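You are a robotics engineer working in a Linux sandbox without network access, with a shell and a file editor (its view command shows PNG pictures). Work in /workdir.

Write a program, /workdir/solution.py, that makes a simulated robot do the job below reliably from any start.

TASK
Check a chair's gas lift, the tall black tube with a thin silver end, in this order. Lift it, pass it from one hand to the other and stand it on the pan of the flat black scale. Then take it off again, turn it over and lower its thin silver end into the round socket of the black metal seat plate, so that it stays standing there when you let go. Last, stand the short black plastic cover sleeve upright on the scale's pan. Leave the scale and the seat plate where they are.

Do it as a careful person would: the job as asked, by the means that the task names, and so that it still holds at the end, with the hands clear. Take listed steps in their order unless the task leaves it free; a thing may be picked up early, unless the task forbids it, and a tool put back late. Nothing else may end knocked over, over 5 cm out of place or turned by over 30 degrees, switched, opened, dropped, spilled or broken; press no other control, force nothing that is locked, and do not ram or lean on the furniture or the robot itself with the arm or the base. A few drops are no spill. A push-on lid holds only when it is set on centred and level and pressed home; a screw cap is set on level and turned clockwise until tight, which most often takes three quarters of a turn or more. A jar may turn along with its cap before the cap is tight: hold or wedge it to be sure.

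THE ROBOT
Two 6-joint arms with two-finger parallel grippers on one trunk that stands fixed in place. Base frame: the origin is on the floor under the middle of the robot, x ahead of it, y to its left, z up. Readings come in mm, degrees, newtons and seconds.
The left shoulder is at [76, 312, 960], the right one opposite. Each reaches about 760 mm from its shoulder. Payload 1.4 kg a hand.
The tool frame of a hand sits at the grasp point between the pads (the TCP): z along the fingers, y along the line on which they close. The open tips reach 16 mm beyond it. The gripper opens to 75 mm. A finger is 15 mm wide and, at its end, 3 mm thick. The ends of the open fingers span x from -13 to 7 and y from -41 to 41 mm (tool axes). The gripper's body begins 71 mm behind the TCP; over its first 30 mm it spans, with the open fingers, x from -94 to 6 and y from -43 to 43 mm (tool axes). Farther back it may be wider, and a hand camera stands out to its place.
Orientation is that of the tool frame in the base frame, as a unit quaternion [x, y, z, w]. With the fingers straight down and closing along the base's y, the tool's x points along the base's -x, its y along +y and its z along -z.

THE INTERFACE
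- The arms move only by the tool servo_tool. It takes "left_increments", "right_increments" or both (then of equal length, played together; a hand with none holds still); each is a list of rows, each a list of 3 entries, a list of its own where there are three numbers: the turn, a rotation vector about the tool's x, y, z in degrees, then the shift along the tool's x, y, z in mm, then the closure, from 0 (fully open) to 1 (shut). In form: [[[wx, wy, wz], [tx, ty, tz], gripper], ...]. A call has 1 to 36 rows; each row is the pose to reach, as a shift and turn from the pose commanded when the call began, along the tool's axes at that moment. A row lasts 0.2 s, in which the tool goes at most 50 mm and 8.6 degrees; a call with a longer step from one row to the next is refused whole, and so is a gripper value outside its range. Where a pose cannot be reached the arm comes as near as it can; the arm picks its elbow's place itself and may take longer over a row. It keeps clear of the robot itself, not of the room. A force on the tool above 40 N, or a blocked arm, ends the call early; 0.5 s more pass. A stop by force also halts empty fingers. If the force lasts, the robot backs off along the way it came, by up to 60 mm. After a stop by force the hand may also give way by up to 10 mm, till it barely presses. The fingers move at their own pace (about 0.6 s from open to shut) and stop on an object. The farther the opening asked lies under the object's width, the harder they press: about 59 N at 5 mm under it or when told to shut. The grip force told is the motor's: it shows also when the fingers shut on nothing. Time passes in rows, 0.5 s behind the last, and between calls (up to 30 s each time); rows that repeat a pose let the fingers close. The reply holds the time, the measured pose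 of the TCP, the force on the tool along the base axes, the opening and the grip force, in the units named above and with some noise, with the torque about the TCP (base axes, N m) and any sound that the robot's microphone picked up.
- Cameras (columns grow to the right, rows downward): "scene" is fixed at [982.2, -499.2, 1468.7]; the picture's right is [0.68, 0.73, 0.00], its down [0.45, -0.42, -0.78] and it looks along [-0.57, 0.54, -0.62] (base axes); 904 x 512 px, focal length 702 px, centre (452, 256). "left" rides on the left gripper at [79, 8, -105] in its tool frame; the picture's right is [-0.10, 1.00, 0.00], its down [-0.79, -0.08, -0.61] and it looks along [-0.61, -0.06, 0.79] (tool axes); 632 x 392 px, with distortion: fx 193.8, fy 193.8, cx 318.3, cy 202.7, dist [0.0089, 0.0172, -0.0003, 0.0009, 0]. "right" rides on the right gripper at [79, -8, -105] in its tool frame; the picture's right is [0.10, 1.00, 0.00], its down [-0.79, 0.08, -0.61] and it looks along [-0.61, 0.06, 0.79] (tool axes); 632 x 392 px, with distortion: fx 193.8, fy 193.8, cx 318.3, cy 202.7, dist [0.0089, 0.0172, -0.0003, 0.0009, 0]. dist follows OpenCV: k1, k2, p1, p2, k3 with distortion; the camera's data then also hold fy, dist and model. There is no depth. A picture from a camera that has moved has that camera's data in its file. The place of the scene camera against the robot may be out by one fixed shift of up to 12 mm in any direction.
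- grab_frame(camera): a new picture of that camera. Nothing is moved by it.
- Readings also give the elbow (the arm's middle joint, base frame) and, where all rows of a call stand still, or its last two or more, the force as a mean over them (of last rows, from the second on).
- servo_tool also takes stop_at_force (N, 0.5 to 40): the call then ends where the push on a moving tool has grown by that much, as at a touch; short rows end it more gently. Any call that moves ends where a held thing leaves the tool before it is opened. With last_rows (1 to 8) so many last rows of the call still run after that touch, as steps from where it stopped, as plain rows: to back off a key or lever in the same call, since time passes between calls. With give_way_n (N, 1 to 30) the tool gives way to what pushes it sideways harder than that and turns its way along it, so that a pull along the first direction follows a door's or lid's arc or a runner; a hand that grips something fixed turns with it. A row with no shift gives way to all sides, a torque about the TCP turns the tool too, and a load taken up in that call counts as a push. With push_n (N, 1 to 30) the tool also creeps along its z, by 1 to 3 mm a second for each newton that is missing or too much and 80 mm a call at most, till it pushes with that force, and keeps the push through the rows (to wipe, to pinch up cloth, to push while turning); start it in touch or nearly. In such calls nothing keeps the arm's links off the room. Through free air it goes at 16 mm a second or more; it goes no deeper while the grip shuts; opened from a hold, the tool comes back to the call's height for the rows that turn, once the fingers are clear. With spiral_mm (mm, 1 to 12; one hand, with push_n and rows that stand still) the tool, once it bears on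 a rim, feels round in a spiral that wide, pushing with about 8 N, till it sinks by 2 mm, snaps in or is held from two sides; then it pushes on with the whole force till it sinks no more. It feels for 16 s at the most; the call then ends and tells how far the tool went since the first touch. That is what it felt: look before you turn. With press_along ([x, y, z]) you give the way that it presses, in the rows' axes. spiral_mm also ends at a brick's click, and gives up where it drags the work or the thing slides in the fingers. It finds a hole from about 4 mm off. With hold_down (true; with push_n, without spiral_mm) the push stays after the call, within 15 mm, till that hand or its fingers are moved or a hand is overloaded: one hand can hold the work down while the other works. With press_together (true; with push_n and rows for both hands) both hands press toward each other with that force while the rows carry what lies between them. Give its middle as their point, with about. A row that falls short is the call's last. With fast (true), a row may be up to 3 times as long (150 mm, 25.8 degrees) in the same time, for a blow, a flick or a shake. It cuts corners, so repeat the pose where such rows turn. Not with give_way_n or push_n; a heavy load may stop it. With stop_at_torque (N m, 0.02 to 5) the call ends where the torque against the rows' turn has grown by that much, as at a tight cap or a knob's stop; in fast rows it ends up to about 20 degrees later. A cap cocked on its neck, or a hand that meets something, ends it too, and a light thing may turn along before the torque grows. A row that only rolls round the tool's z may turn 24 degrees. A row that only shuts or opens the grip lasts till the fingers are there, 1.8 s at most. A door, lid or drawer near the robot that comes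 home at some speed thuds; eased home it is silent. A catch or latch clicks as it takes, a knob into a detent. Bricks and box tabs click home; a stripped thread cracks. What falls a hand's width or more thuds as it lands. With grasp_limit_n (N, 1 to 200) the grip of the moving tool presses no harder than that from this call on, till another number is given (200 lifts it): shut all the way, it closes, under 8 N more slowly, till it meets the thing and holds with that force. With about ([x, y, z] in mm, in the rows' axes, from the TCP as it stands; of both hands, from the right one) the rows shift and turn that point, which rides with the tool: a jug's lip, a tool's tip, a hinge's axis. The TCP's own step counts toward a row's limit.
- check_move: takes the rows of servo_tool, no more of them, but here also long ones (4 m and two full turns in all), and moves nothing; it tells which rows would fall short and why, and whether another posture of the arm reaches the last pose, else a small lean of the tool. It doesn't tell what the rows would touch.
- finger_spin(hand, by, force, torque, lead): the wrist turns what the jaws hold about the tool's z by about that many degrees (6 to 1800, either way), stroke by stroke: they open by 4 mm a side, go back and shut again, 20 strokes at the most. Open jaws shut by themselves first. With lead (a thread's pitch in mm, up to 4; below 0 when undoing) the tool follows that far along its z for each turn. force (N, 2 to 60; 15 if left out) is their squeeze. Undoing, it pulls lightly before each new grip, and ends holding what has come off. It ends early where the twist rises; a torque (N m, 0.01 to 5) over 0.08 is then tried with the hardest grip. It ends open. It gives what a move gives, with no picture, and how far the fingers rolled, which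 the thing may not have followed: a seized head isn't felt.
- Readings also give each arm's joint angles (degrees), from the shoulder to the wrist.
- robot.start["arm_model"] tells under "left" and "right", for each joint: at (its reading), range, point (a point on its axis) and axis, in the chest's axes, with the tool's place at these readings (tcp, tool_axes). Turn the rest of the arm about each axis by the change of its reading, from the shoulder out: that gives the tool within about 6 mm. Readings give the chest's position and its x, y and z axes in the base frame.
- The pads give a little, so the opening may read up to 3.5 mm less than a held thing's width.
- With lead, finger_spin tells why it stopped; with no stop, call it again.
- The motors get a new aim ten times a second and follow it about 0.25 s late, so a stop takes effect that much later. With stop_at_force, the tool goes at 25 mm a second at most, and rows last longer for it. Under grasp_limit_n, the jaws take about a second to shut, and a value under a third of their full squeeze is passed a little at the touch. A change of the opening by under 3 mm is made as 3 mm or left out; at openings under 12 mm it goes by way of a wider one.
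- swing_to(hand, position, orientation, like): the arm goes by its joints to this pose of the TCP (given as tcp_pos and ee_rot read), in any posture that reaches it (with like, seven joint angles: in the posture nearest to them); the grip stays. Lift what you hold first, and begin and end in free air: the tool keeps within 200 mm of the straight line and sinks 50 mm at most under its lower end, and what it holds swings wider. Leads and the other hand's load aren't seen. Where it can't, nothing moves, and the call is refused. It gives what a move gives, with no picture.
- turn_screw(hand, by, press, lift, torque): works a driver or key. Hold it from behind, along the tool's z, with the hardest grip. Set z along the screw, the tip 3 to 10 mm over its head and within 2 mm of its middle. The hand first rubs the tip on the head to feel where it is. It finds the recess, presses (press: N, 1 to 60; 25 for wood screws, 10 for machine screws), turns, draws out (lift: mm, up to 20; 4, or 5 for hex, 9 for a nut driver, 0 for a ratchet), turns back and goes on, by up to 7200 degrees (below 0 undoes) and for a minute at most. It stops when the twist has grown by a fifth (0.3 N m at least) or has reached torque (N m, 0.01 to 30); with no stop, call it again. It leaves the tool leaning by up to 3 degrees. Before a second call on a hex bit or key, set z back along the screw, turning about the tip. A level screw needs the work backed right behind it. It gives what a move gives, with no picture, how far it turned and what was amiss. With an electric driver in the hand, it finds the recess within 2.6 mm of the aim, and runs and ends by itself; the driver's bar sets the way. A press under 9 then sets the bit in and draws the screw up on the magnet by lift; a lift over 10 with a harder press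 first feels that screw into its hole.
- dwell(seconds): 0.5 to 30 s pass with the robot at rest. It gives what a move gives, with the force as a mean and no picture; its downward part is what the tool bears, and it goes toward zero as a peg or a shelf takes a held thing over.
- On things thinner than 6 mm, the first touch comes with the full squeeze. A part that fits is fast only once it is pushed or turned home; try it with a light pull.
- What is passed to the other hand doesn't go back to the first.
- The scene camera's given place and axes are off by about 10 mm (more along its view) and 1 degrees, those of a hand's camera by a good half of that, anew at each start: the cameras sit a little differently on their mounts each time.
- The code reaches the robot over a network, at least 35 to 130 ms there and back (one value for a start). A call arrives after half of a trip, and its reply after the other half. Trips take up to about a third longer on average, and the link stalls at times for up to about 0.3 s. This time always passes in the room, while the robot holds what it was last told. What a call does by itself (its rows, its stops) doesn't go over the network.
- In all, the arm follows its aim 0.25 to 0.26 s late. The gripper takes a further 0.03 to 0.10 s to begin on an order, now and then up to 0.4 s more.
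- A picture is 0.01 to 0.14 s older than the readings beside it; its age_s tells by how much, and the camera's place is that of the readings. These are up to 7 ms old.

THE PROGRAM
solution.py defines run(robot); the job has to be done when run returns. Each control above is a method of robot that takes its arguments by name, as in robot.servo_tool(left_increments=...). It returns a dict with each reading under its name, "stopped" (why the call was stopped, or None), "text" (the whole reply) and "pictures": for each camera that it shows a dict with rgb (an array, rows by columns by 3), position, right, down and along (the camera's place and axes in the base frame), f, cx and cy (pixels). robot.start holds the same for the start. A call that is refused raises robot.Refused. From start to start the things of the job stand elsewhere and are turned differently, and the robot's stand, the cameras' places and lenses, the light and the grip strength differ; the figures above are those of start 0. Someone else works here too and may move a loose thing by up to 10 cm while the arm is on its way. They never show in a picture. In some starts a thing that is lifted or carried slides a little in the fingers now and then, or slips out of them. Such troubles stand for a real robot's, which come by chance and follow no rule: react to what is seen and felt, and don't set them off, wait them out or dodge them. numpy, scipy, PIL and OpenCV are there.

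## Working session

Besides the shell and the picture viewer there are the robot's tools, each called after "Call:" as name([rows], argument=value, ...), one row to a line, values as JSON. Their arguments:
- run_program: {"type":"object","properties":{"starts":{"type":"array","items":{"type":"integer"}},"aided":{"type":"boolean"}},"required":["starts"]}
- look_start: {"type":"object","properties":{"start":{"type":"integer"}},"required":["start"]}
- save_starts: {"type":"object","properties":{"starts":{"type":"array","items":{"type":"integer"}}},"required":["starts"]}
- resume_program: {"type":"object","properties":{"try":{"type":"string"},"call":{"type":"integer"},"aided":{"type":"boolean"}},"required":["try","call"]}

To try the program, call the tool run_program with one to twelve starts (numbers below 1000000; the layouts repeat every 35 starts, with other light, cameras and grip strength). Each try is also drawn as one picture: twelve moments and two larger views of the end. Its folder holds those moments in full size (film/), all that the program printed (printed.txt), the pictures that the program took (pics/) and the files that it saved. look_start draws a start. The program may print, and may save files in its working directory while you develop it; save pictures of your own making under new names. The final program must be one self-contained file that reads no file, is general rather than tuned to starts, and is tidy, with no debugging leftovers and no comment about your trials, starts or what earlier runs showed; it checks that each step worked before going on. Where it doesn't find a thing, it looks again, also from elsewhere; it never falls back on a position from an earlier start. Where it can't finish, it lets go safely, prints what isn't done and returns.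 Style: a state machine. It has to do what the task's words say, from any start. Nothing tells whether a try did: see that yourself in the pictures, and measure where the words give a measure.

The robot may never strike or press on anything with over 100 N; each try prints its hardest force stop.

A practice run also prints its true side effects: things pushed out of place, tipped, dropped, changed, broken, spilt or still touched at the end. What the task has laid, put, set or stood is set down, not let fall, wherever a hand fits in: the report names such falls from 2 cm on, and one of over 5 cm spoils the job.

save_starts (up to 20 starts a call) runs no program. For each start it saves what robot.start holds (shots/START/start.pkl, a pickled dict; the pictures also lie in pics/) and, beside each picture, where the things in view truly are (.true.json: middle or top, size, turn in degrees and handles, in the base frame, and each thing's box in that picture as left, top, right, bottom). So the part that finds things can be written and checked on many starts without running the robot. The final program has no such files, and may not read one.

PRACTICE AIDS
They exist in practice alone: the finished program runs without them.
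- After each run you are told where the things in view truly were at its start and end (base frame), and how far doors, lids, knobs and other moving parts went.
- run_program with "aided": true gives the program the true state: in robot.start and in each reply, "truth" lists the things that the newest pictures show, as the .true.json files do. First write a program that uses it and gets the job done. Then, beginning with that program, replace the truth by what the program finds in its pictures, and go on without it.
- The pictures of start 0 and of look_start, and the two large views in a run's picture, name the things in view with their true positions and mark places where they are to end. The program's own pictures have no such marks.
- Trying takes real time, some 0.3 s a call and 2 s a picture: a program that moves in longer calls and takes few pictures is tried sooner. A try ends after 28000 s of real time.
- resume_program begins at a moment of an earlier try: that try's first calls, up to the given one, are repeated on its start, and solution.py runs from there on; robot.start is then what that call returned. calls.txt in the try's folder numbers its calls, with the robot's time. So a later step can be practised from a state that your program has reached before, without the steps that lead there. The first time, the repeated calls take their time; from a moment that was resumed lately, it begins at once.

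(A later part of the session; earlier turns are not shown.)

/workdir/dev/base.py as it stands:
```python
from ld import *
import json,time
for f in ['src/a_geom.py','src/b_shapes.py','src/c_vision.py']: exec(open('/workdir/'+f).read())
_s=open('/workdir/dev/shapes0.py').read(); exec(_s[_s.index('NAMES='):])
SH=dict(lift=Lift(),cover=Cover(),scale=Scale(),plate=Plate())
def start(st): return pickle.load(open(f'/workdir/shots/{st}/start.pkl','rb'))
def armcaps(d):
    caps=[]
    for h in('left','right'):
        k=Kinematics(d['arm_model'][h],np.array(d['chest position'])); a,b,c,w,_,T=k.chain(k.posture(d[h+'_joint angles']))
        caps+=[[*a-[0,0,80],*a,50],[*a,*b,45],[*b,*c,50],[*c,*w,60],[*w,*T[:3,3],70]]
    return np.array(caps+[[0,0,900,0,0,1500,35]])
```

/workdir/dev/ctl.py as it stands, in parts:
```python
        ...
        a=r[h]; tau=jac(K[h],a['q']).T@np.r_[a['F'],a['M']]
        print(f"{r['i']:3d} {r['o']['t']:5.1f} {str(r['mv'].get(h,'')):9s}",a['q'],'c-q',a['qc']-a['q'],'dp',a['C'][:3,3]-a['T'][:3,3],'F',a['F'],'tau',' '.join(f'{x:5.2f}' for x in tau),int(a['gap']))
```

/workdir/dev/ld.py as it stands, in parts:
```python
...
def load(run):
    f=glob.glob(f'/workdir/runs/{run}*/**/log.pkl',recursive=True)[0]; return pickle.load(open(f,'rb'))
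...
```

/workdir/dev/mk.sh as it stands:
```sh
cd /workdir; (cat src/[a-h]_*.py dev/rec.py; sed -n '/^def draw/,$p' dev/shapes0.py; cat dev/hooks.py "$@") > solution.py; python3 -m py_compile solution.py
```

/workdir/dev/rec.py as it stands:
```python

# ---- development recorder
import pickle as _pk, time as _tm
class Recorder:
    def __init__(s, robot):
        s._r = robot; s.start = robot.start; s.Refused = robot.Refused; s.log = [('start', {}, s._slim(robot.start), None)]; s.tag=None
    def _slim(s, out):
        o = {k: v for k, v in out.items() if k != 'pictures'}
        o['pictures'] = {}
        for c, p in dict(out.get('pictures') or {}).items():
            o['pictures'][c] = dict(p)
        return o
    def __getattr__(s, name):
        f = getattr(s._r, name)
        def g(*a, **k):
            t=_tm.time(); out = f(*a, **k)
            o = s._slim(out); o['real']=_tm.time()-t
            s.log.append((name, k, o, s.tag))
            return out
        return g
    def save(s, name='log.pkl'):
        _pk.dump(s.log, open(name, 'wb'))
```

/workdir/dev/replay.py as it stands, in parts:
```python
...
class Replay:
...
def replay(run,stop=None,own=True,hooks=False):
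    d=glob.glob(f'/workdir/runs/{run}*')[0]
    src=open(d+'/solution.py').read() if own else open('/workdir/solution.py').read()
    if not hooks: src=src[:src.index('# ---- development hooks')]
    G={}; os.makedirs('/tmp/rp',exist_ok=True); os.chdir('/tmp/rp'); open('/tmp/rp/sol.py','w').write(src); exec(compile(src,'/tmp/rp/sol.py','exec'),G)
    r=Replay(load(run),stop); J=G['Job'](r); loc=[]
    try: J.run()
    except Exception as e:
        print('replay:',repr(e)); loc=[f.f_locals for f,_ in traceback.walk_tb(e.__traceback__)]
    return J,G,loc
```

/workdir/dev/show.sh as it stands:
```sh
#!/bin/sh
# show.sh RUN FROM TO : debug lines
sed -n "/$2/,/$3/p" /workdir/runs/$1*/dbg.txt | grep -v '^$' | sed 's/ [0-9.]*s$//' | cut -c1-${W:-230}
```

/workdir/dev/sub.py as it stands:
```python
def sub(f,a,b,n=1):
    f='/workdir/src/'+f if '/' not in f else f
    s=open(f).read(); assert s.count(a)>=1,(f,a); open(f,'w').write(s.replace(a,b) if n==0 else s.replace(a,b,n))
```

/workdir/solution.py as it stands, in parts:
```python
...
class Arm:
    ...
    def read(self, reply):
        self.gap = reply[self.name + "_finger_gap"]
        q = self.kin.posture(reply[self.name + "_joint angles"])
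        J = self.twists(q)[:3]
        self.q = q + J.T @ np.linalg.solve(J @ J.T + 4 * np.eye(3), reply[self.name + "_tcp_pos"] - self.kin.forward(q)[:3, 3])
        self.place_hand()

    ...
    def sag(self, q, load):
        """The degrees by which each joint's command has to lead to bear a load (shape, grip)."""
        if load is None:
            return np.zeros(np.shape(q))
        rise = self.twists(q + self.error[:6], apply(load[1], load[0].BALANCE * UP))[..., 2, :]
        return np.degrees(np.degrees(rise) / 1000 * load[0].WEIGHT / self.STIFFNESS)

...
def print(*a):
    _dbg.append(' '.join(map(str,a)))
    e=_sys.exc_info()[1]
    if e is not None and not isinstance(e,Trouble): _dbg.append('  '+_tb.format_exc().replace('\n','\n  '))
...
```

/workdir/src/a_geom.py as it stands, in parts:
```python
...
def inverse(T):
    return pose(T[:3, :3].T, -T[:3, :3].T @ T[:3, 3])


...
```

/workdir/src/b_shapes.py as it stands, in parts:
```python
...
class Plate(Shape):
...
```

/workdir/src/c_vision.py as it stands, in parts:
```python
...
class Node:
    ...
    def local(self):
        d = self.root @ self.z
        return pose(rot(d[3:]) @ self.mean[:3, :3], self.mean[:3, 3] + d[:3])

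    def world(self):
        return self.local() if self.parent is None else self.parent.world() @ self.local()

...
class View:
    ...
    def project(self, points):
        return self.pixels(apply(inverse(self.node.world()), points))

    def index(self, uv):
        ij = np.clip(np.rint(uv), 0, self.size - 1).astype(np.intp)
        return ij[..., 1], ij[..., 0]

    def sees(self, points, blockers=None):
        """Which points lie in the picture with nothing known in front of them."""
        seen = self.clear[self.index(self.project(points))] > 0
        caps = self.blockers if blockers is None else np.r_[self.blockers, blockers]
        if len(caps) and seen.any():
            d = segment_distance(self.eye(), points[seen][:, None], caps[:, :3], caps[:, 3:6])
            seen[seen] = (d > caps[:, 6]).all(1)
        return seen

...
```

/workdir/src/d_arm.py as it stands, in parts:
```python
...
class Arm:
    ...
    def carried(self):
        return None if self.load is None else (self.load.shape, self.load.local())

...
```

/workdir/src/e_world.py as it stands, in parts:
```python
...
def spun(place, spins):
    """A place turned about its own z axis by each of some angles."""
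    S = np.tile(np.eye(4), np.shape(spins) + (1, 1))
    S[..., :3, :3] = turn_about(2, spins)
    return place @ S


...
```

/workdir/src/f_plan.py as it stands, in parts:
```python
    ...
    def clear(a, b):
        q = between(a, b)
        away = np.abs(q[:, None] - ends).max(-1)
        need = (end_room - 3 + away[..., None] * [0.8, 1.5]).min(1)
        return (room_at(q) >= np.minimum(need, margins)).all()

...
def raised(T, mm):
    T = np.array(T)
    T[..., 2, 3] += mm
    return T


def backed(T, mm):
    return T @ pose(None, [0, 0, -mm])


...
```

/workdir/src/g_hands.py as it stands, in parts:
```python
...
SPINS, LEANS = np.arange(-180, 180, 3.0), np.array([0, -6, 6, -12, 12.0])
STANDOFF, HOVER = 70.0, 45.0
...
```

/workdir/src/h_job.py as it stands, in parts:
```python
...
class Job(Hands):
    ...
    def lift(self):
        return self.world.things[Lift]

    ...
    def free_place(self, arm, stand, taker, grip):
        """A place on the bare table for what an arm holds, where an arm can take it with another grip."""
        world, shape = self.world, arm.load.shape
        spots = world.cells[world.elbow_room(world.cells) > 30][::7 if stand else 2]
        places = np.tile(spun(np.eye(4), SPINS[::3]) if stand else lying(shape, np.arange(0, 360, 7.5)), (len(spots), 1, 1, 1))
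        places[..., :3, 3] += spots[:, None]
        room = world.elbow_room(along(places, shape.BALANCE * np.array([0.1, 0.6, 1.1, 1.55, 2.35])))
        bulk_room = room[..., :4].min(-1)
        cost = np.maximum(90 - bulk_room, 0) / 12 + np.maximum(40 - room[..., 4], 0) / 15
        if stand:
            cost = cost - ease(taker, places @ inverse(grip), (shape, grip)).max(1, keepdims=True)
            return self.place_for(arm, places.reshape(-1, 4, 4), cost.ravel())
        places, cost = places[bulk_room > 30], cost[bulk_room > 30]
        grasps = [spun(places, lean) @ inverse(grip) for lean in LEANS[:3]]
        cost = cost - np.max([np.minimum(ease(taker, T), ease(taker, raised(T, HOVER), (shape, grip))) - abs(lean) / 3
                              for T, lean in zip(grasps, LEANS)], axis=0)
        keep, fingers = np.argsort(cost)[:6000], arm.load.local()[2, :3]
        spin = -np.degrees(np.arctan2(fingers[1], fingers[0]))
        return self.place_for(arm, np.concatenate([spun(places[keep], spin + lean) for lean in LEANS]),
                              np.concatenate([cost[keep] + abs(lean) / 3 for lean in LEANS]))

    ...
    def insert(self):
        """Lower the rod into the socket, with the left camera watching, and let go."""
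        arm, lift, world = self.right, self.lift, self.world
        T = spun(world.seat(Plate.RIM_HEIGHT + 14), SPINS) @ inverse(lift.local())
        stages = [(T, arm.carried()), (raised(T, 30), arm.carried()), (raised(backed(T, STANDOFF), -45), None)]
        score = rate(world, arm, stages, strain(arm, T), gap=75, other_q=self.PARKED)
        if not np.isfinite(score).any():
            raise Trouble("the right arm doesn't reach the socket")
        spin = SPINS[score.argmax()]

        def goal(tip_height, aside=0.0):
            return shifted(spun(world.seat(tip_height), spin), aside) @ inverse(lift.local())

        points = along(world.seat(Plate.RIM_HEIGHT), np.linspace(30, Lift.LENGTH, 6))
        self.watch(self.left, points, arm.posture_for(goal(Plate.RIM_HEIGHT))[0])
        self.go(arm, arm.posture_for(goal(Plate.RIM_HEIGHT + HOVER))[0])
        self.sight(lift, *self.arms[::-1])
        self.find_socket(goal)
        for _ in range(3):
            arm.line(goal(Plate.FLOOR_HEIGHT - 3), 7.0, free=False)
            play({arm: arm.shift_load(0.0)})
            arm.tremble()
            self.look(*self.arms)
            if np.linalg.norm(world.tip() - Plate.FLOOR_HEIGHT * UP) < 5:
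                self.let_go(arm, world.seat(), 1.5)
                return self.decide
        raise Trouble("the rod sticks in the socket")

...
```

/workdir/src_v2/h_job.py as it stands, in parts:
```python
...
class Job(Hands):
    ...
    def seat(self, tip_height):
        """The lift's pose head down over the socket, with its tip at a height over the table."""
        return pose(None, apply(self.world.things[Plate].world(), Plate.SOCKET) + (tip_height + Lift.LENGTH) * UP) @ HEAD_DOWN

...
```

```bash
cd /workdir/dev; python3 - <<'EOF'
from sub import sub
sub('h_job.py','''        T = spun(world.seat(Plate.RIM_HEIGHT + 14), SPINS) @ inverse(lift.local())
        stages = [(T, arm.carried()), (raised(T, 30), arm.carried()), (raised(backed(T, STANDOFF), -45), None)]
''','''        T = spun(world.seat(), SPINS) @ inverse(lift.local())
        stages = [(raised(T, 75), arm.carried()), (T, None), (backed(T, STANDOFF), None)]
''')
sub('h_job.py','''        cost = np.maximum(90 - bulk_room, 0) / 12 + np.maximum(40 - room[..., 4], 0) / 15
''','''        cost = np.maximum(90 - bulk_room, 0) / 12 + np.maximum(40 - room[..., 4], 0) / 15
        cost -= 2.0 * world.views["scene"].frames(places[..., :3, 3])
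''')
sub('c_vision.py','''    def sees(self, points, blockers=None):
        """Which points lie in the picture with nothing known in front of them."""
        seen = self.clear[self.index(self.project(points))] > 0
''','''    def frames(self, points):
        return self.clear[self.index(self.project(points))] > 0

    def sees(self, points, blockers=None):
        """Which points lie in the picture with nothing known in front of them."""
        seen = self.frames(points)
''')
EOF
export OMP_NUM_THREADS=1; (timeout 560 python3 fake.py $(seq 0 2 34) > /tmp/f0.txt 2>&1 &  timeout 560 python3 fake.py $(seq 1 2 33) > /tmp/f1.txt 2>&1; wait); cat /tmp/f0.txt /tmp/f1.txt | sort -sn | cut -d'|' -f1,5- | sed 's/l:235.40.6 e.. |//' | cut -c1-200 | tail -40
```

```text
0  @513,-474 e24 | r:112/-11/-2 e15 | @401,-254 e15 | l:56/21/-22 e4 | @472,40 e22 c0 5s
1  @310,-266 e32 | r:112/-18/-2 e15 | @504,-388 e34 | l:40/34/3 e8 | @508,-88 e26 c0 6s
2  @361,-670 e23 | r:112/-18/-2 e19 | @478,-269 e27 | r:56/21/-3 e4 | @458,11 e28 c0 5s
3  @539,-376 e22 | r:112/-18/-2 e18 | @397,-220 e18 | l:34/45/3 e25 | @414,90 e41 c0 3s
4  @358,-671 e19 | r:112/-18/-2 e19 | @459,-319 e24 | l:40/34/3 e10 | @491,-10 e32 c0 3s
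5  @410,-434 e20 | r:112/-18/-2 e19 | @468,-242 e25 | l:34/45/3 e18 | @444,-10 e33 c14 3s
6  @493,-534 e18 | r:112/-11/-2 e18 | @431,-276 e20 | l:56/21/-3 e4 | @493,40 e33 c0 5s
7  @325,-281 e32 | r:112/-18/-2 e20 | @507,-414 e36 | r:47/26/3 e6 | @458,-101 e39 c0 7s
8  @503,-524 e19 | r:112/-11/-2 e17 | @575,-341 e36 | r:34/45/3 e10 | @486,-104 e36 c23 4s
9  @503,-524 e19 | r:112/-11/-2 e17 | @435,-271 e21 | r:56/21/-14 e4 | @542,-10 e35 c0 8s
10  @502,-444 e24 | r:112/-11/-2 e19 | @434,-231 e22 | l:40/34/3 e11 | @534,-10 e28 c0 4s
11  @361,-670 e23 | r:112/-18/-2 e19 | @416,-256 e19 | r:47/26/3 e11 | @493,40 e33 c0 7s
12  @340,-276 e30 | r:112/-18/-2 e19 | @528,-288 e38 | l:47/26/3 e4 | @563,40 e30 c0 5s
13  @395,-331 e28 | r:112/-18/-2 e27 | @514,-145 e41 | l:56/21/-3 e4 | @540,40 e35 c0 5s
14  @358,-671 e19 | r:112/-18/-2 e19 | @476,-309 e26 | r:40/34/3 e8 | @480,-92 e38 c22 8s
15  @370,-200 e35 | r:112/-18/-2 e36 | @774,-255 e14 | l:34/45/3 e13 | @522,-15 e26 c0 4s
16  @361,-670 e23 | r:112/-18/-2 e19 | @482,-271 e27 | l:47/26/3 e10 | @489,40 e36 c0 4s
17  @522,-484 e17 | r:112/-11/-2 e17 | @386,-279 e11 | l:56/21/3 e5 | @500,-10 e34 c0 4s
18  @473,-576 e19 | r:112/-11/-2 e17 | @456,-336 e24 | r:34/45/3 e14 | @458,-65 e36 c0 5s
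19  @360,-546 e23 | r:112/-18/-2 e30 | @567,-411 e38 | r:56/21/-9 e4 | @508,-123 e34 c0 5s
20  @459,-446 e23 | r:112/-18/-2 e26 | @537,-175 e40 | l:47/26/3 e9 | @492,40 e35 c0 4s
21  @493,-534 e18 | r:112/-18/-2 e16 | @495,-328 e30 | r:34/45/3 e17 | @408,-29 e38 c0 5s
22  @435,-469 e18 | r:112/-11/-2 e21 | @501,-289 e28 | l:56/21/3 e4 | @458,-43 e34 c0 5s
23  @493,-534 e18 | r:112/-18/-2 e16 | @596,-268 e36 | l:56/21/-14 e4 | @508,-31 e34 c0 5s
24  @340,-200 e37 | r:112/-18/-2 e39 | @516,-362 e36 | r:40/34/3 e14 | @458,-4 e36 c0 6s
25  @361,-650 e24 | r:112/-18/-2 e21 | @383,-256 e16 | l:34/45/3 e10 | @489,40 e33 c0 4s
26  @513,-494 e22 | r:112/-18/-2 e16 | @390,-312 e16 | l:47/26/3 e5 | @458,-5 e37 c0 5s
27  @459,-466 e21 | r:112/-18/-2 e25 | @466,-278 e25 | l:34/45/3 e15 | @421,40 e38 c0 4s
28  @503,-524 e19 | r:112/-11/-2 e17 | @448,-270 e22 | l:34/45/3 e18 | @426,-10 e35 c0 4s
29  @503,-524 e19 | r:112/-11/-2 e17 | @427,-251 e20 | r:34/45/3 e13 | @458,-27 e34 c0 4s
30  @395,-391 e23 | r:112/-18/-2 e17 | @536,-247 e40 | l:47/26/3 e4 | @457,40 e39 c0 5s
31  @503,-524 e19 | r:112/-11/-2 e17 | @474,-318 e25 | l:34/45/3 e14 | @458,-15 e32 c0 3s
32  @318,-711 e22 | r:112/-18/-2 e17 | @413,-341 e19 | r:34/45/3 e21 | @458,-56 e36 c0 8s
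33  @503,-524 e19 | r:112/-11/-2 e17 | @422,-263 e18 | r:34/45/3 e10 | @505,-10 e30 c0 4s
34  @350,-300 e31 | r:112/-18/-2 e24 | @544,-278 e41 | r:34/45/3 e10 | @508,3 e28 c0 4s
```

```bash
cd /workdir; sh dev/mk.sh; wc -l solution.py
```

```text
2004 solution.py
```

Call:
run_program(starts=[3,11,13,15], aided=true)

```text
start 3: the program ran to its end; ended at 310 s after 212 calls; force stops 0; side effects: none; picture: runs/010_start3/film.png
truly, at the start (base frame, mm): gas lift middle [360.0, 245.0, 860.0], turned -178.0 degrees; parts scale pan top [414.0, 90.0, 733.0], turned -90.0 degrees; gas lift socket top [397.0, -220.0, 746.0], turned -32.0 degrees; gas lift cover middle [610.0, 151.0, 746.0], turned -88.0 degrees; parts scale tare button middle [310.0, 35.0, 734.0], slid to -0.0 (shut 0.0, open 2.0); tilt tension knob middle [449.0, -138.0, 764.0], turned to 0.0 degrees (shut 0.0, open 720.0); seat plate middle [421.0, -182.0, 746.0], turned -32.0 degrees; parts scale middle [396.0, 90.0, 724.0], turned -90.0 degrees; height lever middle [550.0, -317.0, 746.0], turned to -0.0 degrees (shut 0.0, open 6.0)
truly, at the end (base frame, mm): gas lift middle [397.0, -220.0, 889.0], turned -85.0 degrees; gas lift socket top [397.0, -220.0, 746.0], turned -32.0 degrees; gas lift cover middle [422.0, 84.0, 764.0], turned -106.0 degrees
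truly, parts that move: parts scale tare button slides from 0 (shut) to 2 (open) mm: -0 at the start, -0 to -0 on the way, -0 at the end; tilt tension knob turns from 0 (shut) to 720 (open) degrees: 0 at the start, 0 to 0 on the way, 0 at the end; height lever turns from 0 (shut) to 6 (open) degrees: -0 at the start, -0 to -0 on the way, -0 at the end; inner sleeve of the cover slides from 0 (shut) to 46 (open) mm: -0 at the start, -0 to -0 on the way, -0 at the end; middle sleeve of the cover slides from 0 (shut) to 46 (open) mm: -0 at the start, -0 to -0 on the way, -0 at the end; driver bit turns from 0 (shut) to 360 (open) degrees: -0 at the start, -0 to -0 on the way, -0 at the end; top drawer slides from 0 (shut) to 380 (open) mm: 0 at the start, 0 to 0 on the way, 0 at the end; middle drawer slides from 0 (shut) to 380 (open) mm: 0 at the start, 0 to 0 on the way, 0 at the end
Trouble in take_lift: stopped in row 6 (left hand): the held thing left the tool; the commanded pose is now th
Trouble in take_cover: the cover sleeve has been moved
OK

start 11: the program ran to its end; ended at 1483 s after 769 calls; force stops 0; side effects: none; picture: runs/010_start11/film.png
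truly, at the start (base frame, mm): gas lift middle [411.0, 218.0, 860.0], turned -108.0 degrees; parts scale pan top [493.0, 40.0, 733.0], turned -90.0 degrees; gas lift socket top [415.0, -256.0, 746.0], turned -16.0 degrees; gas lift cover middle [730.0, -67.0, 746.0], turned 85.0 degrees; tilt tension knob middle [443.0, -163.0, 764.0], turned to 0.0 degrees (shut 0.0, open 720.0); seat plate middle [428.0, -213.0, 746.0], turned -16.0 degrees; parts scale tare button middle [389.0, -15.0, 734.0], slid to -0.0 (shut 0.0, open 2.0); parts scale middle [475.0, 40.0, 724.0], turned -90.0 degrees; height lever middle [589.0, -307.0, 746.0], turned to -0.0 degrees (shut 0.0, open 6.0)
truly, at the end (base frame, mm): gas lift middle [464.0, -538.0, 740.0], turned 150.0 degrees; parts scale pan top [493.0, 40.0, 733.0], turned -90.0 degrees; gas lift socket top [415.0, -256.0, 746.0], turned -16.0 degrees; gas lift cover middle [730.0, -67.0, 746.0], turned 85.0 degrees
truly, parts that move: tilt tension knob turns from 0 (shut) to 720 (open) degrees: 0 at the start, 0 to 0 on the way, 0 at the end; parts scale tare button slides from 0 (shut) to 2 (open) mm: -0 at the start, -0 to -0 on the way, -0 at the end; height lever turns from 0 (shut) to 6 (open) degrees: -0 at the start, -0 to -0 on the way, -0 at the end; inner sleeve of the cover slides from 0 (shut) to 46 (open) mm: -0 at the start, -0 to -0 on the way, -0 at the end; middle sleeve of the cover slides from 0 (shut) to 46 (open) mm: -0 at the start, -0 to -0 on the way, -0 at the end; top drawer slides from 0 (shut) to 380 (open) mm: 0 at the start, 0 to 0 on the way, 0 at the end; pack release turns from 0 (shut) to 12 (open) degrees: -0 at the start, -0 to -0 on the way, -0 at the end; driver bit turns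 from 0 (shut) to 360 (open) degrees: -0 at the start, -0 to -0 on the way, -0 at the end
d be
Trouble in take_lift: the gas lift isn't seen where it should be
Trouble in take_lift: the gas lift isn't seen where it should be
Trouble in take_lift: the gas lift isn't seen where it should be
Trouble in take_lift: the gas lift isn't seen where it should be
Trouble in take_lift: the gas lift isn't seen where it should be
Trouble in take_lift: the gas lift isn't seen where it should be
Trouble in take_lift: the gas lift isn't seen where it should be
Trouble in take_lift: the gas lift isn't seen where it should be
Not done: standing it in the socket; standing the cover sleeve on the scale

start 13: the program ran to its end; ended at 452 s after 265 calls; force stops 0; side effects: none; picture: runs/010_start13/film.png
truly, at the start (base frame, mm): gas lift middle [451.0, 172.0, 860.0], turned 151.0 degrees; parts scale pan top [540.0, 40.0, 733.0], turned -90.0 degrees; gas lift socket top [514.0, -145.0, 746.0], turned -90.0 degrees; gas lift cover middle [788.0, 121.0, 746.0], turned -48.0 degrees; parts scale tare button middle [436.0, -15.0, 734.0], slid to -0.0 (shut 0.0, open 2.0); parts scale middle [522.0, 40.0, 724.0], turned -90.0 degrees; seat plate middle [559.0, -145.0, 746.0], turned -90.0 degrees; tilt tension knob middle [611.0, -145.0, 764.0], turned to 0.0 degrees (shut 0.0, open 720.0); height lever middle [514.0, -326.0, 746.0], turned to -0.0 degrees (shut 0.0, open 6.0)
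truly, at the end (base frame, mm): gas lift middle [514.0, -145.0, 891.0], turned -44.0 degrees; parts scale pan top [540.0, 40.0, 733.0], turned -90.0 degrees; gas lift socket top [514.0, -145.0, 746.0], turned -90.0 degrees; gas lift cover middle [543.0, 42.0, 764.0], turned -89.0 degrees
truly, parts that move: parts scale tare button slides from 0 (shut) to 2 (open) mm: -0 at the start, -0 to -0 on the way, -0 at the end; tilt tension knob turns from 0 (shut) to 720 (open) degrees: 0 at the start, 0 to 0 on the way, 0 at the end; height lever turns from 0 (shut) to 6 (open) degrees: -0 at the start, -0 to -0 on the way, -0 at the end; inner sleeve of the cover slides from 0 (shut) to 46 (open) mm: -0 at the start, -0 to -0 on the way, -0 at the end; middle sleeve of the cover slides from 0 (shut) to 46 (open) mm: -0 at the start, -0 to -0 on the way, -0 at the end; pack release turns from 0 (shut) to 12 (open) degrees: -0 at the start, -0 to -0 on the way, -0 at the end
Trouble in stand_cover: the cover sleeve isn't seen where it should be
OK

start 15: the program ran to its end; ended at 487 s after 287 calls; force stops 0; side effects: none; picture: runs/010_start15/film.png
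truly, at the start (base frame, mm): gas lift middle [330.0, 20.0, 860.0], turned -78.0 degrees; parts scale pan top [522.0, -15.0, 733.0], turned -45.0 degrees; gas lift socket top [774.0, -255.0, 746.0], turned 37.0 degrees; gas lift cover middle [705.0, 258.0, 746.0], turned 5.0 degrees; parts scale tare button middle [487.0, -128.0, 734.0], slid to -0.0 (shut 0.0, open 2.0); parts scale middle [509.0, -28.0, 724.0], turned -45.0 degrees; short screw middle [442.0, 462.0, 790.0], turned -60.0 degrees; short screw middle [553.0, 418.0, 790.0], turned -60.0 degrees
truly, at the end (base frame, mm): gas lift middle [774.0, -255.0, 892.0], turned 127.0 degrees; gas lift socket top [774.0, -255.0, 746.0], turned 37.0 degrees; gas lift cover middle [526.0, -21.0, 764.0], turned -23.0 degrees; long screw middle [277.0, 567.0, 786.0], turned -60.0 degrees; short screw middle [442.0, 462.0, 790.0], turned -60.0 degrees; long screw middle [371.0, 633.0, 800.0], turned 145.0 degrees
truly, parts that move: parts scale tare button slides from 0 (shut) to 2 (open) mm: -0 at the start, -0 to -0 on the way, -0 at the end; tilt tension knob turns from 0 (shut) to 720 (open) degrees: 0 at the start, 0 to 0 on the way, 0 at the end; inner sleeve of the cover slides from 0 (shut) to 46 (open) mm: -0 at the start, -0 to -0 on the way, -0 at the end; middle sleeve of the cover slides from 0 (shut) to 46 (open) mm: -0 at the start, -0 to -0 on the way, -0 at the end; height lever turns from 0 (shut) to 6 (open) degrees: -0 at the start, -0 to -0 on the way, -0 at the end; driver bit turns from 0 (shut) to 360 (open) degrees: -0 at the start, -0 to -0 on the way, -0 at the end; driver trigger slides from 0 (shut) to 7 (open) mm: -0 at the start, -0 to -0 on the way, -0 at the end; pack release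 turns from 0 (shut) to 12 (open) degrees: -0 at the start, -0 to -0 on the way, -0 at the end
OK
```

```bash
cd /workdir; W=170 sh dev/show.sh 010_start11 'STATE lay_down' 'zzz' | head -48; grep -n "Trouble" runs/010_start3/dbg.txt | cut -c1-400
```

```text
STATE lay_down 109 t 150.8
  112 go r 2 [-39, 59, -26, 59, 18, 80] [1.9 -0.4 4.0][-0.2 0.4 0.2]
  L114 sr se:93/- sc:96/- co:99/- ga:94/91 | [472.5 -541.3 785.6] t89.8 err [-2.5 -0.3 -4.4] 89 s128 dip18 dep-4
  115 line r [3.1 -1.6 2.1][-0.5 -0.4 -0.1]
  L117 sr se:93/- sc:96/- co:99/- ga:81/91 | [468.4 -541.8 754.5] t89.4 err [-3.6 0.2 -5.5] 89 s129 dip18 dep-4
  118 line r [1.1 -1.1 3.2][-0.1 -0.3 0.1]
  119 line r [1.3 -1.3 11.4][-0.1 -0.4 0.1]
  L122 sr se:93/- sc:96/- co:99/- ga:73/93 | [470.7 -541.9 738.4] t90.3 err [-1.3 0.1 -1.6] 90 s129 dip18 dep-5
  123 grip r 0.0 74.5
  124 line r [-0.8 0.7 -4.5][0.4 0.6 -0.3]
  L126 sr se:93/- sc:96/- co:99/- ga:71/69 | [462.7 -537.4 739.8] t90.0 err [-1.3 0.6 -0.2] 90
STATE take_lift 126 t 189.1
  hold right 13.0 [-2.0 -0.0 112.0] dip -18
  128 go r 2 [-13, 60, -32, 66, -17, -73] [-3.0 -0.8 -1.3][0.2 0.5 0.2]
  L130 sr se:93/93 sc:96/- co:99/- ga:71/51 | [462.5 -537.3 739.8] t90.0 err [-1.5 0.7 -0.2] 90
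  L132 sr se:93/93 sc:96/- co:99/- ga:73/48 | [462.4 -537.3 739.8] t90.0 err [-1.6 0.7 -0.2] 90
  L134 sr se:93/93 sc:96/- co:99/- ga:72/48 | [462.4 -537.3 739.8] t90.0 err [-1.6 0.7 -0.2] 90
Trouble in take_lift: the gas lift isn't seen where it should be
STATE recover 134 t 198.6
  136 line r [1.4 -0.5 -0.2][-0.3 -0.4 0.2]
  L139 slr se:91/-/95 sc:96/-/- co:99/-/-
STATE search 139 t 205.0
  L142 slr se:91/-/95 sc:96/-/- co:99/-/-
  find gas lift 0.3 [268.1 -89.9 715.0][0.0 0.0 1.0]
  find gas lift 0.43 [932.7 260.2 739.8][-0.9 0.4 0.0]
  find gas lift 0.22 [231.2 631.0 715.0][0.0 0.0 1.0]
  find gas lift 0.37 [779.6 441.6 739.8][0.3 1.0 0.0]
  find gas lift 0.41 [349.3 -366.1 715.0][0.0 0.0 1.0]
  find gas lift 0.43 [535.6 -411.7 739.8][-0.5 -0.9 0.0]
  143 go r 1 [-42, -15, 0, 85, 0, 0] [-0.8 2.1 0.7][-0.5 -0.4 -0.3]
  144 go l 1 [-12, 8, -10, 85, 0, 0] [4.0 -1.8 0.2][-0.7 -0.6 -0.3]
  L147 slr se:93/90/95 sc:96/96/- co:99/-/94
  find gas lift 0.3 [268.3 -89.8 715.0][0.0 0.0 1.0]
  find gas lift 0.43 [1045.1 218.4 739.8][-0.9 0.4 0.0]
  find gas lift 0.38 [721.9 -778.9 715.0][0.0 0.0 1.0]
  find gas lift 0.57 [537.8 -415.3 739.8][-0.5 -0.9 0.0]
  find gas lift 0.34 [859.6 -726.1 715.0][0.0 0.0 1.0]
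  find gas lift 0.37 [1002.1 -791.8 739.8][-0.9 0.4 0.0]
  148 go l 1 [42, -15, 0, 85, 0, 0] [-3.5 0.4 0.5][0.5 0.5 0.7]
  149 go r 1 [12, 8, -10, 85, 0, 0] [-1.1 -0.3 -3.9][0.2 1.1 0.6]
  L152 slr se:93/-/98 sc:97/-/98 co:99/-/98
  find gas lift 0.33 [271.0 -168.3 715.0][0.0 0.0 1.0]
  find gas lift 0.45 [1045.0 218.7 739.8][-0.9 0.4 0.0]
  find gas lift 0.26 [231.9 637.3 715.0][0.0 0.0 1.0]
  find gas lift 0.37 [660.6 377.6 739.8][0.0 1.0 0.0]
  find gas lift 0.3 [844.1 -742.6 715.0][0.0 0.0 1.0]
  find gas lift 0.57 [532.7 -410.2 739.8][-0.5 -0.9 0.0]
  153 go r 1 [-42, -15, 0, 85, 0, 0] [0.5 -1.6 1.7][-1.1 -0.3 -0.5]
27:Trouble in take_lift: stopped in row 6 (left hand): the held thing left the tool; the commanded pose is now the measured one
135:Trouble in take_cover: the cover sleeve has been moved
```

```bash
cd /workdir/runs/010_start11; python3 -c "
import cv2,numpy as np
a=cv2.imread('v130.jpg')[:392,904:]; b=cv2.imread('v126.jpg')[:392,904:]
cv2.imwrite('/workdir/pics/t.png',cv2.resize(np.hstack([a[40:340,130:530],b[40:340,130:530]]),None,fx=1.7,fy=1.7,interpolation=cv2.INTER_CUBIC))"
```

```text
(no output)
```

View /workdir/pics/t.png

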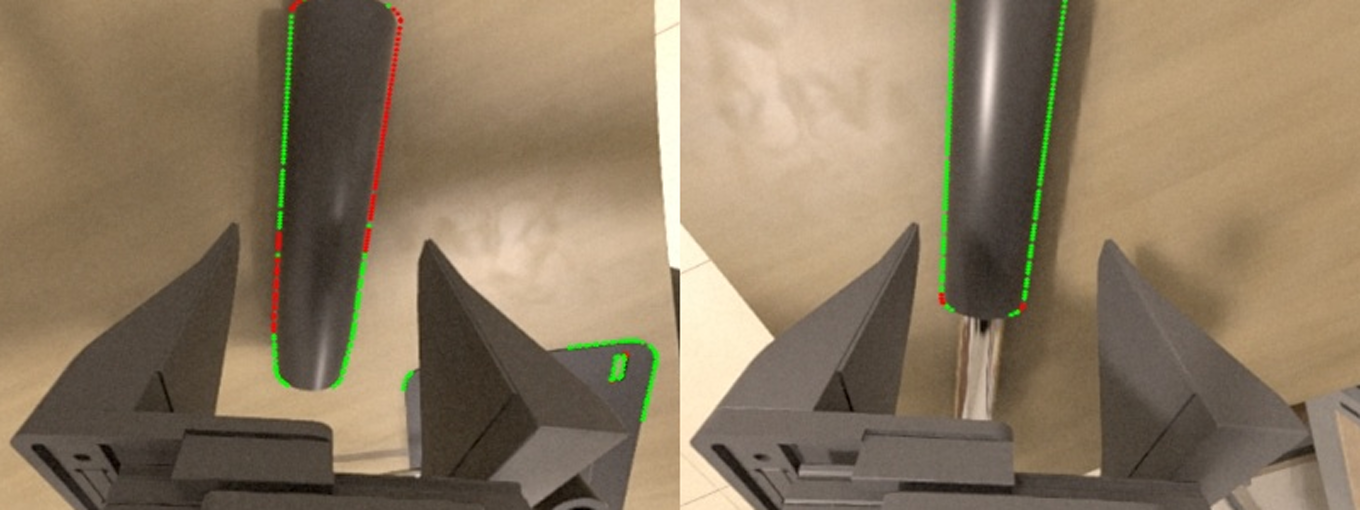

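```bash
cd /workdir; W=175 sh dev/show.sh 010_start3 'STATE take_lift' 'STATE pass' | sed -n 8,34p;  W=175 sh dev/show.sh 010_start3 'STATE insert' 'STATE take_cover' | sed 's/ | .* err/ err/'; for s in 13 15; do echo; W=175 sh dev/show.sh 010_start$s 'STATE insert' 'STATE take_cover' | grep tip | sed 's/.* \(line\|L[0-9]*\) .*tip/\1/' | tr '\n' ' '; done
```

```text
  19 line l [-0.5 1.5 -3.0][0.3 0.7 0.1]
  L21 sl se:89/92 sc:87/97 ga:91/79 co:94/- | [359.9 244.5 860.0] t0.0 err [-0.1 -0.5 0.0] 0
  22 line l [0.2 -0.3 -1.6][0.1 0.3 -0.0]
  L24 sl se:89/91 sc:87/99 ga:92/80 co:91/- | [359.8 244.5 860.0] t0.0 err [-0.2 -0.5 0.0] 0
  25 grip l 1.0 27.5
Trouble in take_lift: stopped in row 6 (left hand): the held thing left the tool; the commanded pose is now the measured one
STATE recover 27 t 33.2
  29 grip l 0.0 74.8
  30 line l [0.5 -0.3 0.8][0.1 -0.0 -0.4]
  L33 slr se:89/82/93 sc:87/-/- co:92/65/-
STATE search 33 t 39.9
  L36 slr se:89/79/93 sc:87/-/- co:92/67/-
  find gas lift 0.76 [355.8 245.5 715.0][0.0 0.0 1.0]
  find gas lift 0.31 [729.6 160.3 715.0][0.0 0.0 1.0]
  find gas lift 0.48 [919.5 286.4 739.8][-0.9 0.4 0.0]
  find gas lift 0.42 [946.4 -769.7 715.0][0.0 0.0 1.0]
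  find gas lift 0.39 [420.8 -320.1 736.6][-0.8 0.5 0.0]
  L39 slr se:89/77/93 sc:88/-/- co:92/-/- ga:91/-/- | [357.0 245.0 860.0] t0.0 err [-0.0 -0.0 0.0] 0
STATE take_lift 39 t 39.9
  hold left 14.8 [6.0 0.0 235.0] dip 40
  40 go l 1 [-11, -39, 49, 32, 0, 1] [0.1 0.6 -2.8][0.1 0.6 0.6]
  L42 sl se:89/89 sc:87/99 co:95/- ga:91/77 | [357.0 244.9 860.0] t0.0 err [0.0 -0.1 0.0] 0
  43 line l [0.2 -0.1 1.5][-0.1 -0.3 -0.2]
  L45 sl se:89/92 sc:87/94 co:94/- ga:90/80 | [357.3 244.8 860.0] t0.0 err [0.3 -0.2 0.0] 0
  46 line l [-0.3 0.6 0.2][-0.0 -0.1 -0.0]
  L48 sl se:89/91 sc:87/97 co:92/- ga:90/84 | [357.4 244.8 860.0] t0.0 err [0.4 -0.2 0.0] 0
  49 grip l 1.0 27.5
STATE insert 139 t 197.4
  141 go l 1 [-48, 42, -41, 79, -41, 74] [1.8 -0.9 -0.1][-0.3 -0.4 -0.3]
  143 go r 2 [-2, -25, 54, -4, 35, -13] [-1.6 1.9 3.6][0.3 -0.9 0.7]
  L146 srl se:88/-/95 sc:88/-/- co:98/80/- ga:53/69/96 err [-0.4 0.8 0.3] 179 s113 dip-18 dep-2 tip [-6.6 -3.7 112.4]
  147 line r [-0.1 -0.5 -6.4][0.1 1.4 -0.3] tip [-4.3 -0.3 71.6]
  148 line r [1.0 -1.0 1.1][-0.2 -0.3 -0.0] tip [2.0 -1.6 69.1]
  149 line r [-4.2 0.9 -4.5][0.1 0.6 0.1] tip [-5.9 1.1 73.5]
  150 line r [0.4 -0.6 0.9][-0.0 -0.2 -0.2] tip [1.0 -0.6 68.9]
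  L153 slr se:86/95/- sc:88/-/85 co:98/-/78 ga:54/87/65 err [0.1 -0.7 0.1] 180 s113 dip-18 dep-2 tip [0.5 0.8 69.1]
  154 line r [0.3 0.4 0.3][0.4 -0.0 0.1] tip [0.4 1.5 78.3]
  155 line r [0.2 0.1 -1.0][-0.1 0.2 0.0] tip [-0.4 -0.1 67.0]
  L158 slr se:87/95/- sc:88/-/89 co:98/-/77 ga:59/85/64 err [0.1 -0.0 0.8] 180 s113 dip-18 dep-2 tip [-0.4 -0.5 66.8]
  159 line r [0.2 0.2 0.0][0.1 0.2 0.0] tip [-0.4 0.5 52.0]
  L162 slr se:88/95/- sc:88/-/89 co:98/-/75 ga:60/74/61 err [0.2 -0.8 0.3] 180 s113 dip-18 dep-2 tip [-0.1 0.2 52.3]
  163 line r [-0.1 0.1 3.6][0.3 -0.2 -0.0] tip [0.6 1.1 31.6]
  L168 slr se:88/95/- sc:88/-/89 co:98/-/77 ga:59/65/61 err [0.2 0.1 -0.3] 180 s112 dip-19 dep-1 tip [0.1 1.0 30.7]
  169 grip r 0.0 75.1
  170 line r [1.3 -0.9 1.4][-0.6 -0.5 -0.5]
  L172 sr se:88/- sc:88/97 co:98/81 ga:51/80 err [1.6 -0.3 2.0] 180 tip [1.5 0.3 31.0]
STATE take_cover 172 t 250.5

L123 [-10.6 -11.1 100.6] line [0.4 -0.4 79.3] line [1.7 -0.1 67.4] line [-1.4 -0.6 78.0] line [0.5 -1.0 67.3] L130 [0.5 -0.2 66.5] line [5.6 2.5 60.2] L134 [5.3 2.5 60.6] line [0.5 1.9 79.0] line [-0.3 -1.0 67.8] line [-0.1 1.0 77.0] line [-1.5 -0.0 68.6] L141 [-2.0 0.4 68.4] line [-0.6 -1.7 77.3] line [-0.5 0.7 68.4] L146 [-0.4 -0.1 68.5] line [-0.2 0.3 51.7] L150 [-0.1 0.6 51.3] line [1.4 0.3 30.2] L156 [0.3 -0.2 31.5] L160 [-1.0 0.1 31.0] 
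L134 [-2.4 1.7 113.2] line [0.8 -1.1 82.2] line [0.6 0.9 69.7] L139 [0.7 0.6 69.9] line [-1.5 0.8 73.3] line [-0.8 -1.6 66.1] line [1.0 3.4 74.8] line [1.5 -3.3 69.0] line [-0.7 0.4 78.9] line [-1.7 -0.4 66.8] line [-6.9 0.1 69.1] line [2.6 0.1 72.9] line [5.7 0.3 59.7] L151 [6.3 -1.2 60.3] line [0.2 0.6 73.7] line [0.4 0.9 70.2] L156 [-0.2 -0.4 69.7] line [-3.4 -0.1 74.7] line [0.1 -0.1 68.2] L161 [-0.1 -0.2 68.1] line [3.5 1.3 59.6] L165 [4.0 0.7 60.4] line [1.2 -1.5 78.7] line [-0.0 0.2 67.5] L170 [-0.6 0.7 66.8] line [0.8 0.9 78.7] line [1.0 -1.8 69.2] line [-0.9 0.8 77.3] line [1.3 0.3 71.4] line [0.5 -1.6 77.0] line [-2.4 -0.7 65.6] line [2.0 -1.1 81.5] line [-0.9 0.0 68.1] line [5.2 -0.5 60.0] L182 [5.2 1.1 60.4] line [-0.7 -0.1 77.1] line [-1.1 0.4 59.7] line [3.0 1.4 85.3] line [2.8 0.3 70.8] line [-0.1 0.7 73.2] line [1.3 0.3 69.5] L191 [1.2 0.7 68.9] line [3.9 1.0 59.8] L195 [3.9 -0.3 60.5] line [-0.9 -1.4 80.2] line [-1.2 -0.2 69.8] L200 [-1.4 0.6 69.4] line [-3.9 -0.5 72.9] line [-2.4 2.3 69.8] line [-0.2 -1.6 77.6] line [-1.9 -0.9 67.4] L207 [-1.9 -0.7 67.4] line [-2.1 1.0 77.2] line [-0.9 0.1 64.3] L212 [-1.1 0.8 64.2] line [-3.4 0.7 74.8] line [-0.4 -0.8 71.3] L217 [-0.2 -0.5 71.3] line [4.5 0.4 59.7] L221 [4.7 0.0 60.4] line [4.0 0.2 77.4] line [3.2 -0.6 71.3] line [-0.5 -0.4 76.9] line [-2.4 0.3 65.8] line [2.5 -2.1 78.9] line [1.5 0.3 65.5] L230 [1.2 0.2 64.9] line [0.7 -0.2 77.4] line [1.7 0.2 72.8] L235 [1.5 -0.5 72.7] line [-0.5 -1.5 48.0] L239 [-1.0 -0.7 48.0] line [0.5 0.9 32.6] L245 [-1.0 -0.4 29.7] L249 [-0.8 -0.5 31.0] 
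```

```bash
cd /workdir/dev; cat > ctl3.py <<'EOF'
from replay import *
import sys
run,a,b=sys.argv[1],int(sys.argv[2]),int(sys.argv[3])
d=glob.glob(f'/workdir/runs/{run}*')[0]; src=open(d+'/solution.py').read(); src=src[:src.index('# ---- development hooks')]
G={}; exec(src,G); r=Replay(load(run),b); out=[]
f=G['Arm'].follow
def g(s,path,*x,**k):
    q0=s.q.copy(); a0=s.aim.copy(); f(s,path,*x,**k)
    if len(r.log)>a and s.name=='right':
        F=lambda v:' '.join(f'{x:5.2f}' for x in v)
        print(len(r.log)-1,'want',F(path[-1]-q0),'| dcmd',F(s.aim-a0),'| miss',F(s.q-path[-1]),'| lead',F(s.aim-s.q-s.sag(s.q,s.carried())*s.bearing))
G['Arm'].follow=g
J=G['Job'](r)
try: J.run()
except End as e: print(np.round(J.right.law.T,2), J.right.q)
EOF
python3 ctl3.py 010_start15 134 200 | grep -v Trouble
```

```text
135 want -0.18  1.70  5.54 -7.88 -0.30  0.39 | dcmd -0.18  1.68  5.65 -8.07 -0.85  0.40 | miss  0.02 -0.23 -0.38  0.44 -0.09 -0.29 | lead -0.15  1.36  0.21 -0.79 -0.23  0.65
136 want -0.02  0.93  1.39 -2.15  0.09  0.29 | dcmd -0.02  0.91  1.37 -2.09  0.58  0.27 | miss -0.06 -0.05 -0.20  0.14  0.12  0.31 | lead -0.09  1.39  0.38 -0.89  0.14  0.29
140 want  0.07 -0.63 -0.82  1.58 -0.11 -0.27 | dcmd  0.52 -2.58 -2.48  3.94 -0.51 -0.96 | miss  0.17  0.55 -0.55  0.63 -0.11 -0.23 | lead  0.20 -1.12 -0.72  0.77 -0.14 -0.14
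141 want -0.17  0.15  1.56 -2.34  0.11  0.23 | dcmd -0.53  2.60  2.70 -4.08  0.45  0.76 | miss -0.06 -0.01  0.39 -0.29 -0.19 -0.03 | lead -0.10  1.33  0.03 -0.65  0.39  0.41
142 want  0.06 -0.69 -1.40  2.00  0.19  0.03 | dcmd  0.39 -2.98 -2.34  3.53  0.08  0.03 | miss  0.12  0.64 -0.52 -0.05  0.10  0.37 | lead  0.10 -1.58 -0.38  0.94  0.16  0.02
143 want -0.12  0.06  1.53 -1.66 -0.10 -0.37 | dcmd -0.37  2.90  2.19 -3.26 -0.45 -0.76 | miss -0.11  0.12 -0.26 -0.06 -0.20 -0.33 | lead -0.04  1.14  0.53 -0.59  0.03 -0.00
144 want  0.11 -0.81 -0.75  1.77  0.20  0.33 | dcmd  0.32 -3.30 -1.64  3.33  0.43  0.59 | miss  0.05 -0.46  0.84 -0.58  0.09 -0.14 | lead  0.12 -0.91 -1.19  1.56  0.16  0.38
145 want -0.05  1.15  0.18 -1.13 -0.09  0.14 | dcmd -0.24  3.32  1.73 -3.04 -0.28  0.11 | miss -0.10 -0.11  0.20  0.22  0.10  0.17 | lead  0.03  1.37  0.16 -0.61 -0.13  0.18
146 want  0.10 -0.58 -1.21  1.49 -0.10 -0.17 | dcmd  0.24 -2.88 -2.13  3.41 -0.03 -0.44 | miss  0.09 -0.05  0.93  0.42 -0.10 -0.03 | lead  0.08 -0.89 -1.70  0.81  0.05 -0.05
147 want -0.09  0.75  0.08 -2.13  0.10  0.03 | dcmd -0.20  2.99  1.60 -3.85  0.29  0.04 | miss  0.00 -0.31  0.15 -0.55 -0.00 -0.03 | lead -0.03  1.69 -0.31 -0.20  0.22 -0.01
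148 want -0.00  1.58  1.20 -2.07  0.00  0.03 | dcmd -0.00  1.54  1.25 -2.08 -0.00  0.03 | miss  0.03 -0.02 -0.72 -0.34 -0.10 -0.03 | lead -0.06  1.68  0.43  0.15  0.32  0.02
152 want  0.10 -2.11 -1.26  4.52  0.17  0.04 | dcmd  0.25 -4.51 -3.33  5.67  0.07  0.26 | miss -0.01  0.54 -0.10 -0.36  0.13 -0.04 | lead  0.11 -1.27 -1.52  1.57  0.09  0.28
153 want  0.01  0.16  1.11 -1.35 -0.13  0.04 | dcmd  0.00  2.82  2.39 -3.03 -0.28  0.02 | miss  0.01  0.15 -0.87  0.78  0.04  0.06 | lead  0.09  1.24  0.62 -0.88 -0.09  0.20
157 want  0.06 -0.85 -0.13  0.76  0.07 -0.05 | dcmd  0.07 -3.33 -1.96  2.86  0.27 -0.32 | miss -0.01  0.06 -0.03  0.67 -0.09  0.05 | lead  0.11 -1.32 -1.19  0.50  0.20 -0.12
158 want  0.01  0.64  1.03 -2.38  0.09 -0.05 | dcmd  0.00  3.18  2.74 -4.00  0.03 -0.02 | miss -0.01 -0.01  0.12 -0.26 -0.08 -0.05 | lead  0.11  1.23  0.40 -0.80  0.23 -0.04
162 want  0.00  1.37  1.02 -2.22  0.09  0.05 | dcmd -0.00  1.37  1.06 -2.23  0.04  0.30 | miss  0.06 -0.35 -0.21 -0.37 -0.08  0.05 | lead  0.05  1.59  0.64 -0.39  0.25  0.16
166 want -0.14 -1.52 -2.21  4.70  0.24 -0.09 | dcmd -0.21 -4.40 -4.11  5.95  0.17 -0.31 | miss -0.08 -0.16  0.57 -0.83 -0.04  0.09 | lead  0.06 -1.14 -1.82  1.65  0.22 -0.16
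167 want  0.08  0.86  0.44 -0.88  0.04 -0.09 | dcmd  0.17  3.31  2.40 -2.90  0.04 -0.04 | miss  0.10  0.19 -0.42  0.40 -0.05 -0.02 | lead  0.05  1.13  0.55 -0.82  0.27 -0.09
171 want -0.12 -0.89 -0.66  1.29  0.00 -0.00 | dcmd -0.19 -3.26 -2.89  3.45 -0.03 -0.00 | miss  0.11  0.29 -0.82  0.62  0.09  0.00 | lead -0.12 -1.52 -0.84  0.73  0.13 -0.10
172 want -0.11  0.41  1.83 -2.33 -0.09 -0.00 | dcmd -0.04  2.97  3.44 -4.10 -0.23 -0.00 | miss -0.09  0.02 -0.20  0.04  0.09 -0.10 | lead  0.04  1.01  0.96 -1.07 -0.10  0.00
173 want  0.09 -0.72 -0.81  1.66 -0.09  0.10 | dcmd  0.17 -3.21 -2.67  3.57 -0.06  0.32 | miss  0.10  0.10 -0.32  0.52 -0.11  0.20 | lead  0.03 -1.59 -0.58  0.29  0.05  0.01
174 want -0.10  0.59  1.33 -2.23  0.11 -0.20 | dcmd -0.16  3.15  2.99 -3.83  0.29 -0.36 | miss  0.05 -0.32  0.25 -0.38  0.00  0.11 | lead -0.08  1.29  0.82 -0.88  0.22 -0.25
175 want -0.05 -0.38 -1.26  2.09 -0.00 -0.11 | dcmd -0.02 -3.07 -2.84  3.60 -0.00 -0.05 | miss -0.07  0.07  0.20 -0.37 -0.00  0.00 | lead  0.01 -1.48 -0.95  0.96  0.23 -0.19
176 want  0.07  0.63  0.81 -1.34  0.00 -0.00 | dcmd  0.15  3.32  2.54 -3.08  0.00 -0.00 | miss  0.09 -0.22  0.69 -0.16 -0.01 -0.20 | lead  0.01  1.43  0.08 -0.64  0.24  0.01
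177 want -0.09 -0.48 -1.70  1.87  0.01  0.20 | dcmd -0.15 -3.29 -3.02  3.44  0.01  0.33 | miss -0.12  0.08 -0.73  0.42  0.39 -0.10 | lead  0.06 -1.44 -0.49  0.56 -0.16  0.23
178 want  0.12  0.62  1.74 -2.13 -0.39  0.10 | dcmd  0.17  3.44  2.76 -3.51 -0.46  0.05 | miss  0.07 -0.22  0.35 -0.08 -0.12  0.10 | lead  0.05  1.58  0.16 -0.77 -0.11  0.07
179 want -0.07  1.49  0.99 -2.53  0.12 -0.10 | dcmd -0.15  1.46  1.06 -2.55  0.19 -0.24 | miss  0.05 -0.24 -0.31 -0.58 -0.10 -0.09 | lead -0.08  1.81  0.52 -0.12  0.06  0.04
183 want  0.03 -1.59 -2.17  4.85 -0.18  0.06 | dcmd  0.08 -4.71 -3.51  5.71 -0.39  0.11 | miss -0.09 -0.36  0.93 -0.62  0.07  0.04 | lead  0.06 -0.97 -1.73  1.29 -0.21  0.04
184 want  0.09  1.06  0.08 -1.09 -0.07 -0.04 | dcmd  0.13  3.76  1.54 -2.84 -0.06 -0.16 | miss  0.00  0.85 -0.40  0.28 -0.23  0.14 | lead  0.10  0.88  0.11 -0.80  0.04 -0.22
185 want -0.00 -1.55 -0.61  1.43  0.23 -0.14 | dcmd -0.00 -3.83 -2.17  3.22  0.29 -0.07 | miss  0.05 -0.25 -0.74  0.50 -0.22  0.14 | lead  0.04 -1.14 -0.68  0.58  0.32 -0.30
186 want -0.05  0.95  1.75 -2.21  0.22 -0.14 | dcmd -0.12  3.19  2.82 -3.72  0.11 -0.07 | miss  0.04 -0.03 -0.12 -0.34 -0.23 -0.06 | lead -0.06  1.13  0.50 -0.59  0.43 -0.15
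187 want -0.04 -0.67 -0.89  2.04  0.23  0.06 | dcmd -0.02 -2.96 -2.14  3.52  0.10  0.24 | miss -0.06  0.43  0.00 -0.13  0.27 -0.06 | lead  0.02 -1.59 -0.76  0.95  0.03  0.09
188 want  0.06  0.27  1.00 -1.58 -0.27  0.06 | dcmd  0.13  2.81  2.25 -3.15 -0.38  0.03 | miss -0.10 -0.15  0.16 -0.24  0.27 -0.06 | lead  0.18  1.10  0.32 -0.33 -0.35  0.12
192 want  0.05  1.41  1.05 -2.21 -0.32  0.14 | dcmd  0.01  1.39  1.09 -2.21 -0.18  0.11 | miss  0.06 -0.45 -0.17 -0.20 -0.18 -0.04 | lead  0.07  1.53  0.53 -0.10 -0.02  0.13
196 want -0.09 -2.00 -1.07  3.84  0.35  0.07 | dcmd -0.15 -4.96 -2.45  5.05  0.40  0.03 | miss -0.00 -0.40  0.53 -0.41 -0.25 -0.07 | lead  0.02 -1.05 -1.36  1.49  0.28  0.16
197 want  0.00  1.11  0.46 -1.29  0.25  0.07 | dcmd  0.00  3.43  1.92 -2.91  0.22  0.03 | miss  0.01 -0.19 -0.05  0.20  0.05 -0.07 | lead  0.01  1.45  0.14 -0.35  0.19  0.19
[[ 1.    0.96  0.99  1.02  1.05  0.99]
 [ 0.06  0.88  0.68  0.19  0.14  0.12]
 [ 0.04  0.08  0.01  0.05  0.05  0.04]
 [ 0.07  0.02 -0.6   0.81  0.06  0.03]] [  4.11  56.19 -28.27 -18.08  -1.4    0.  ]
```

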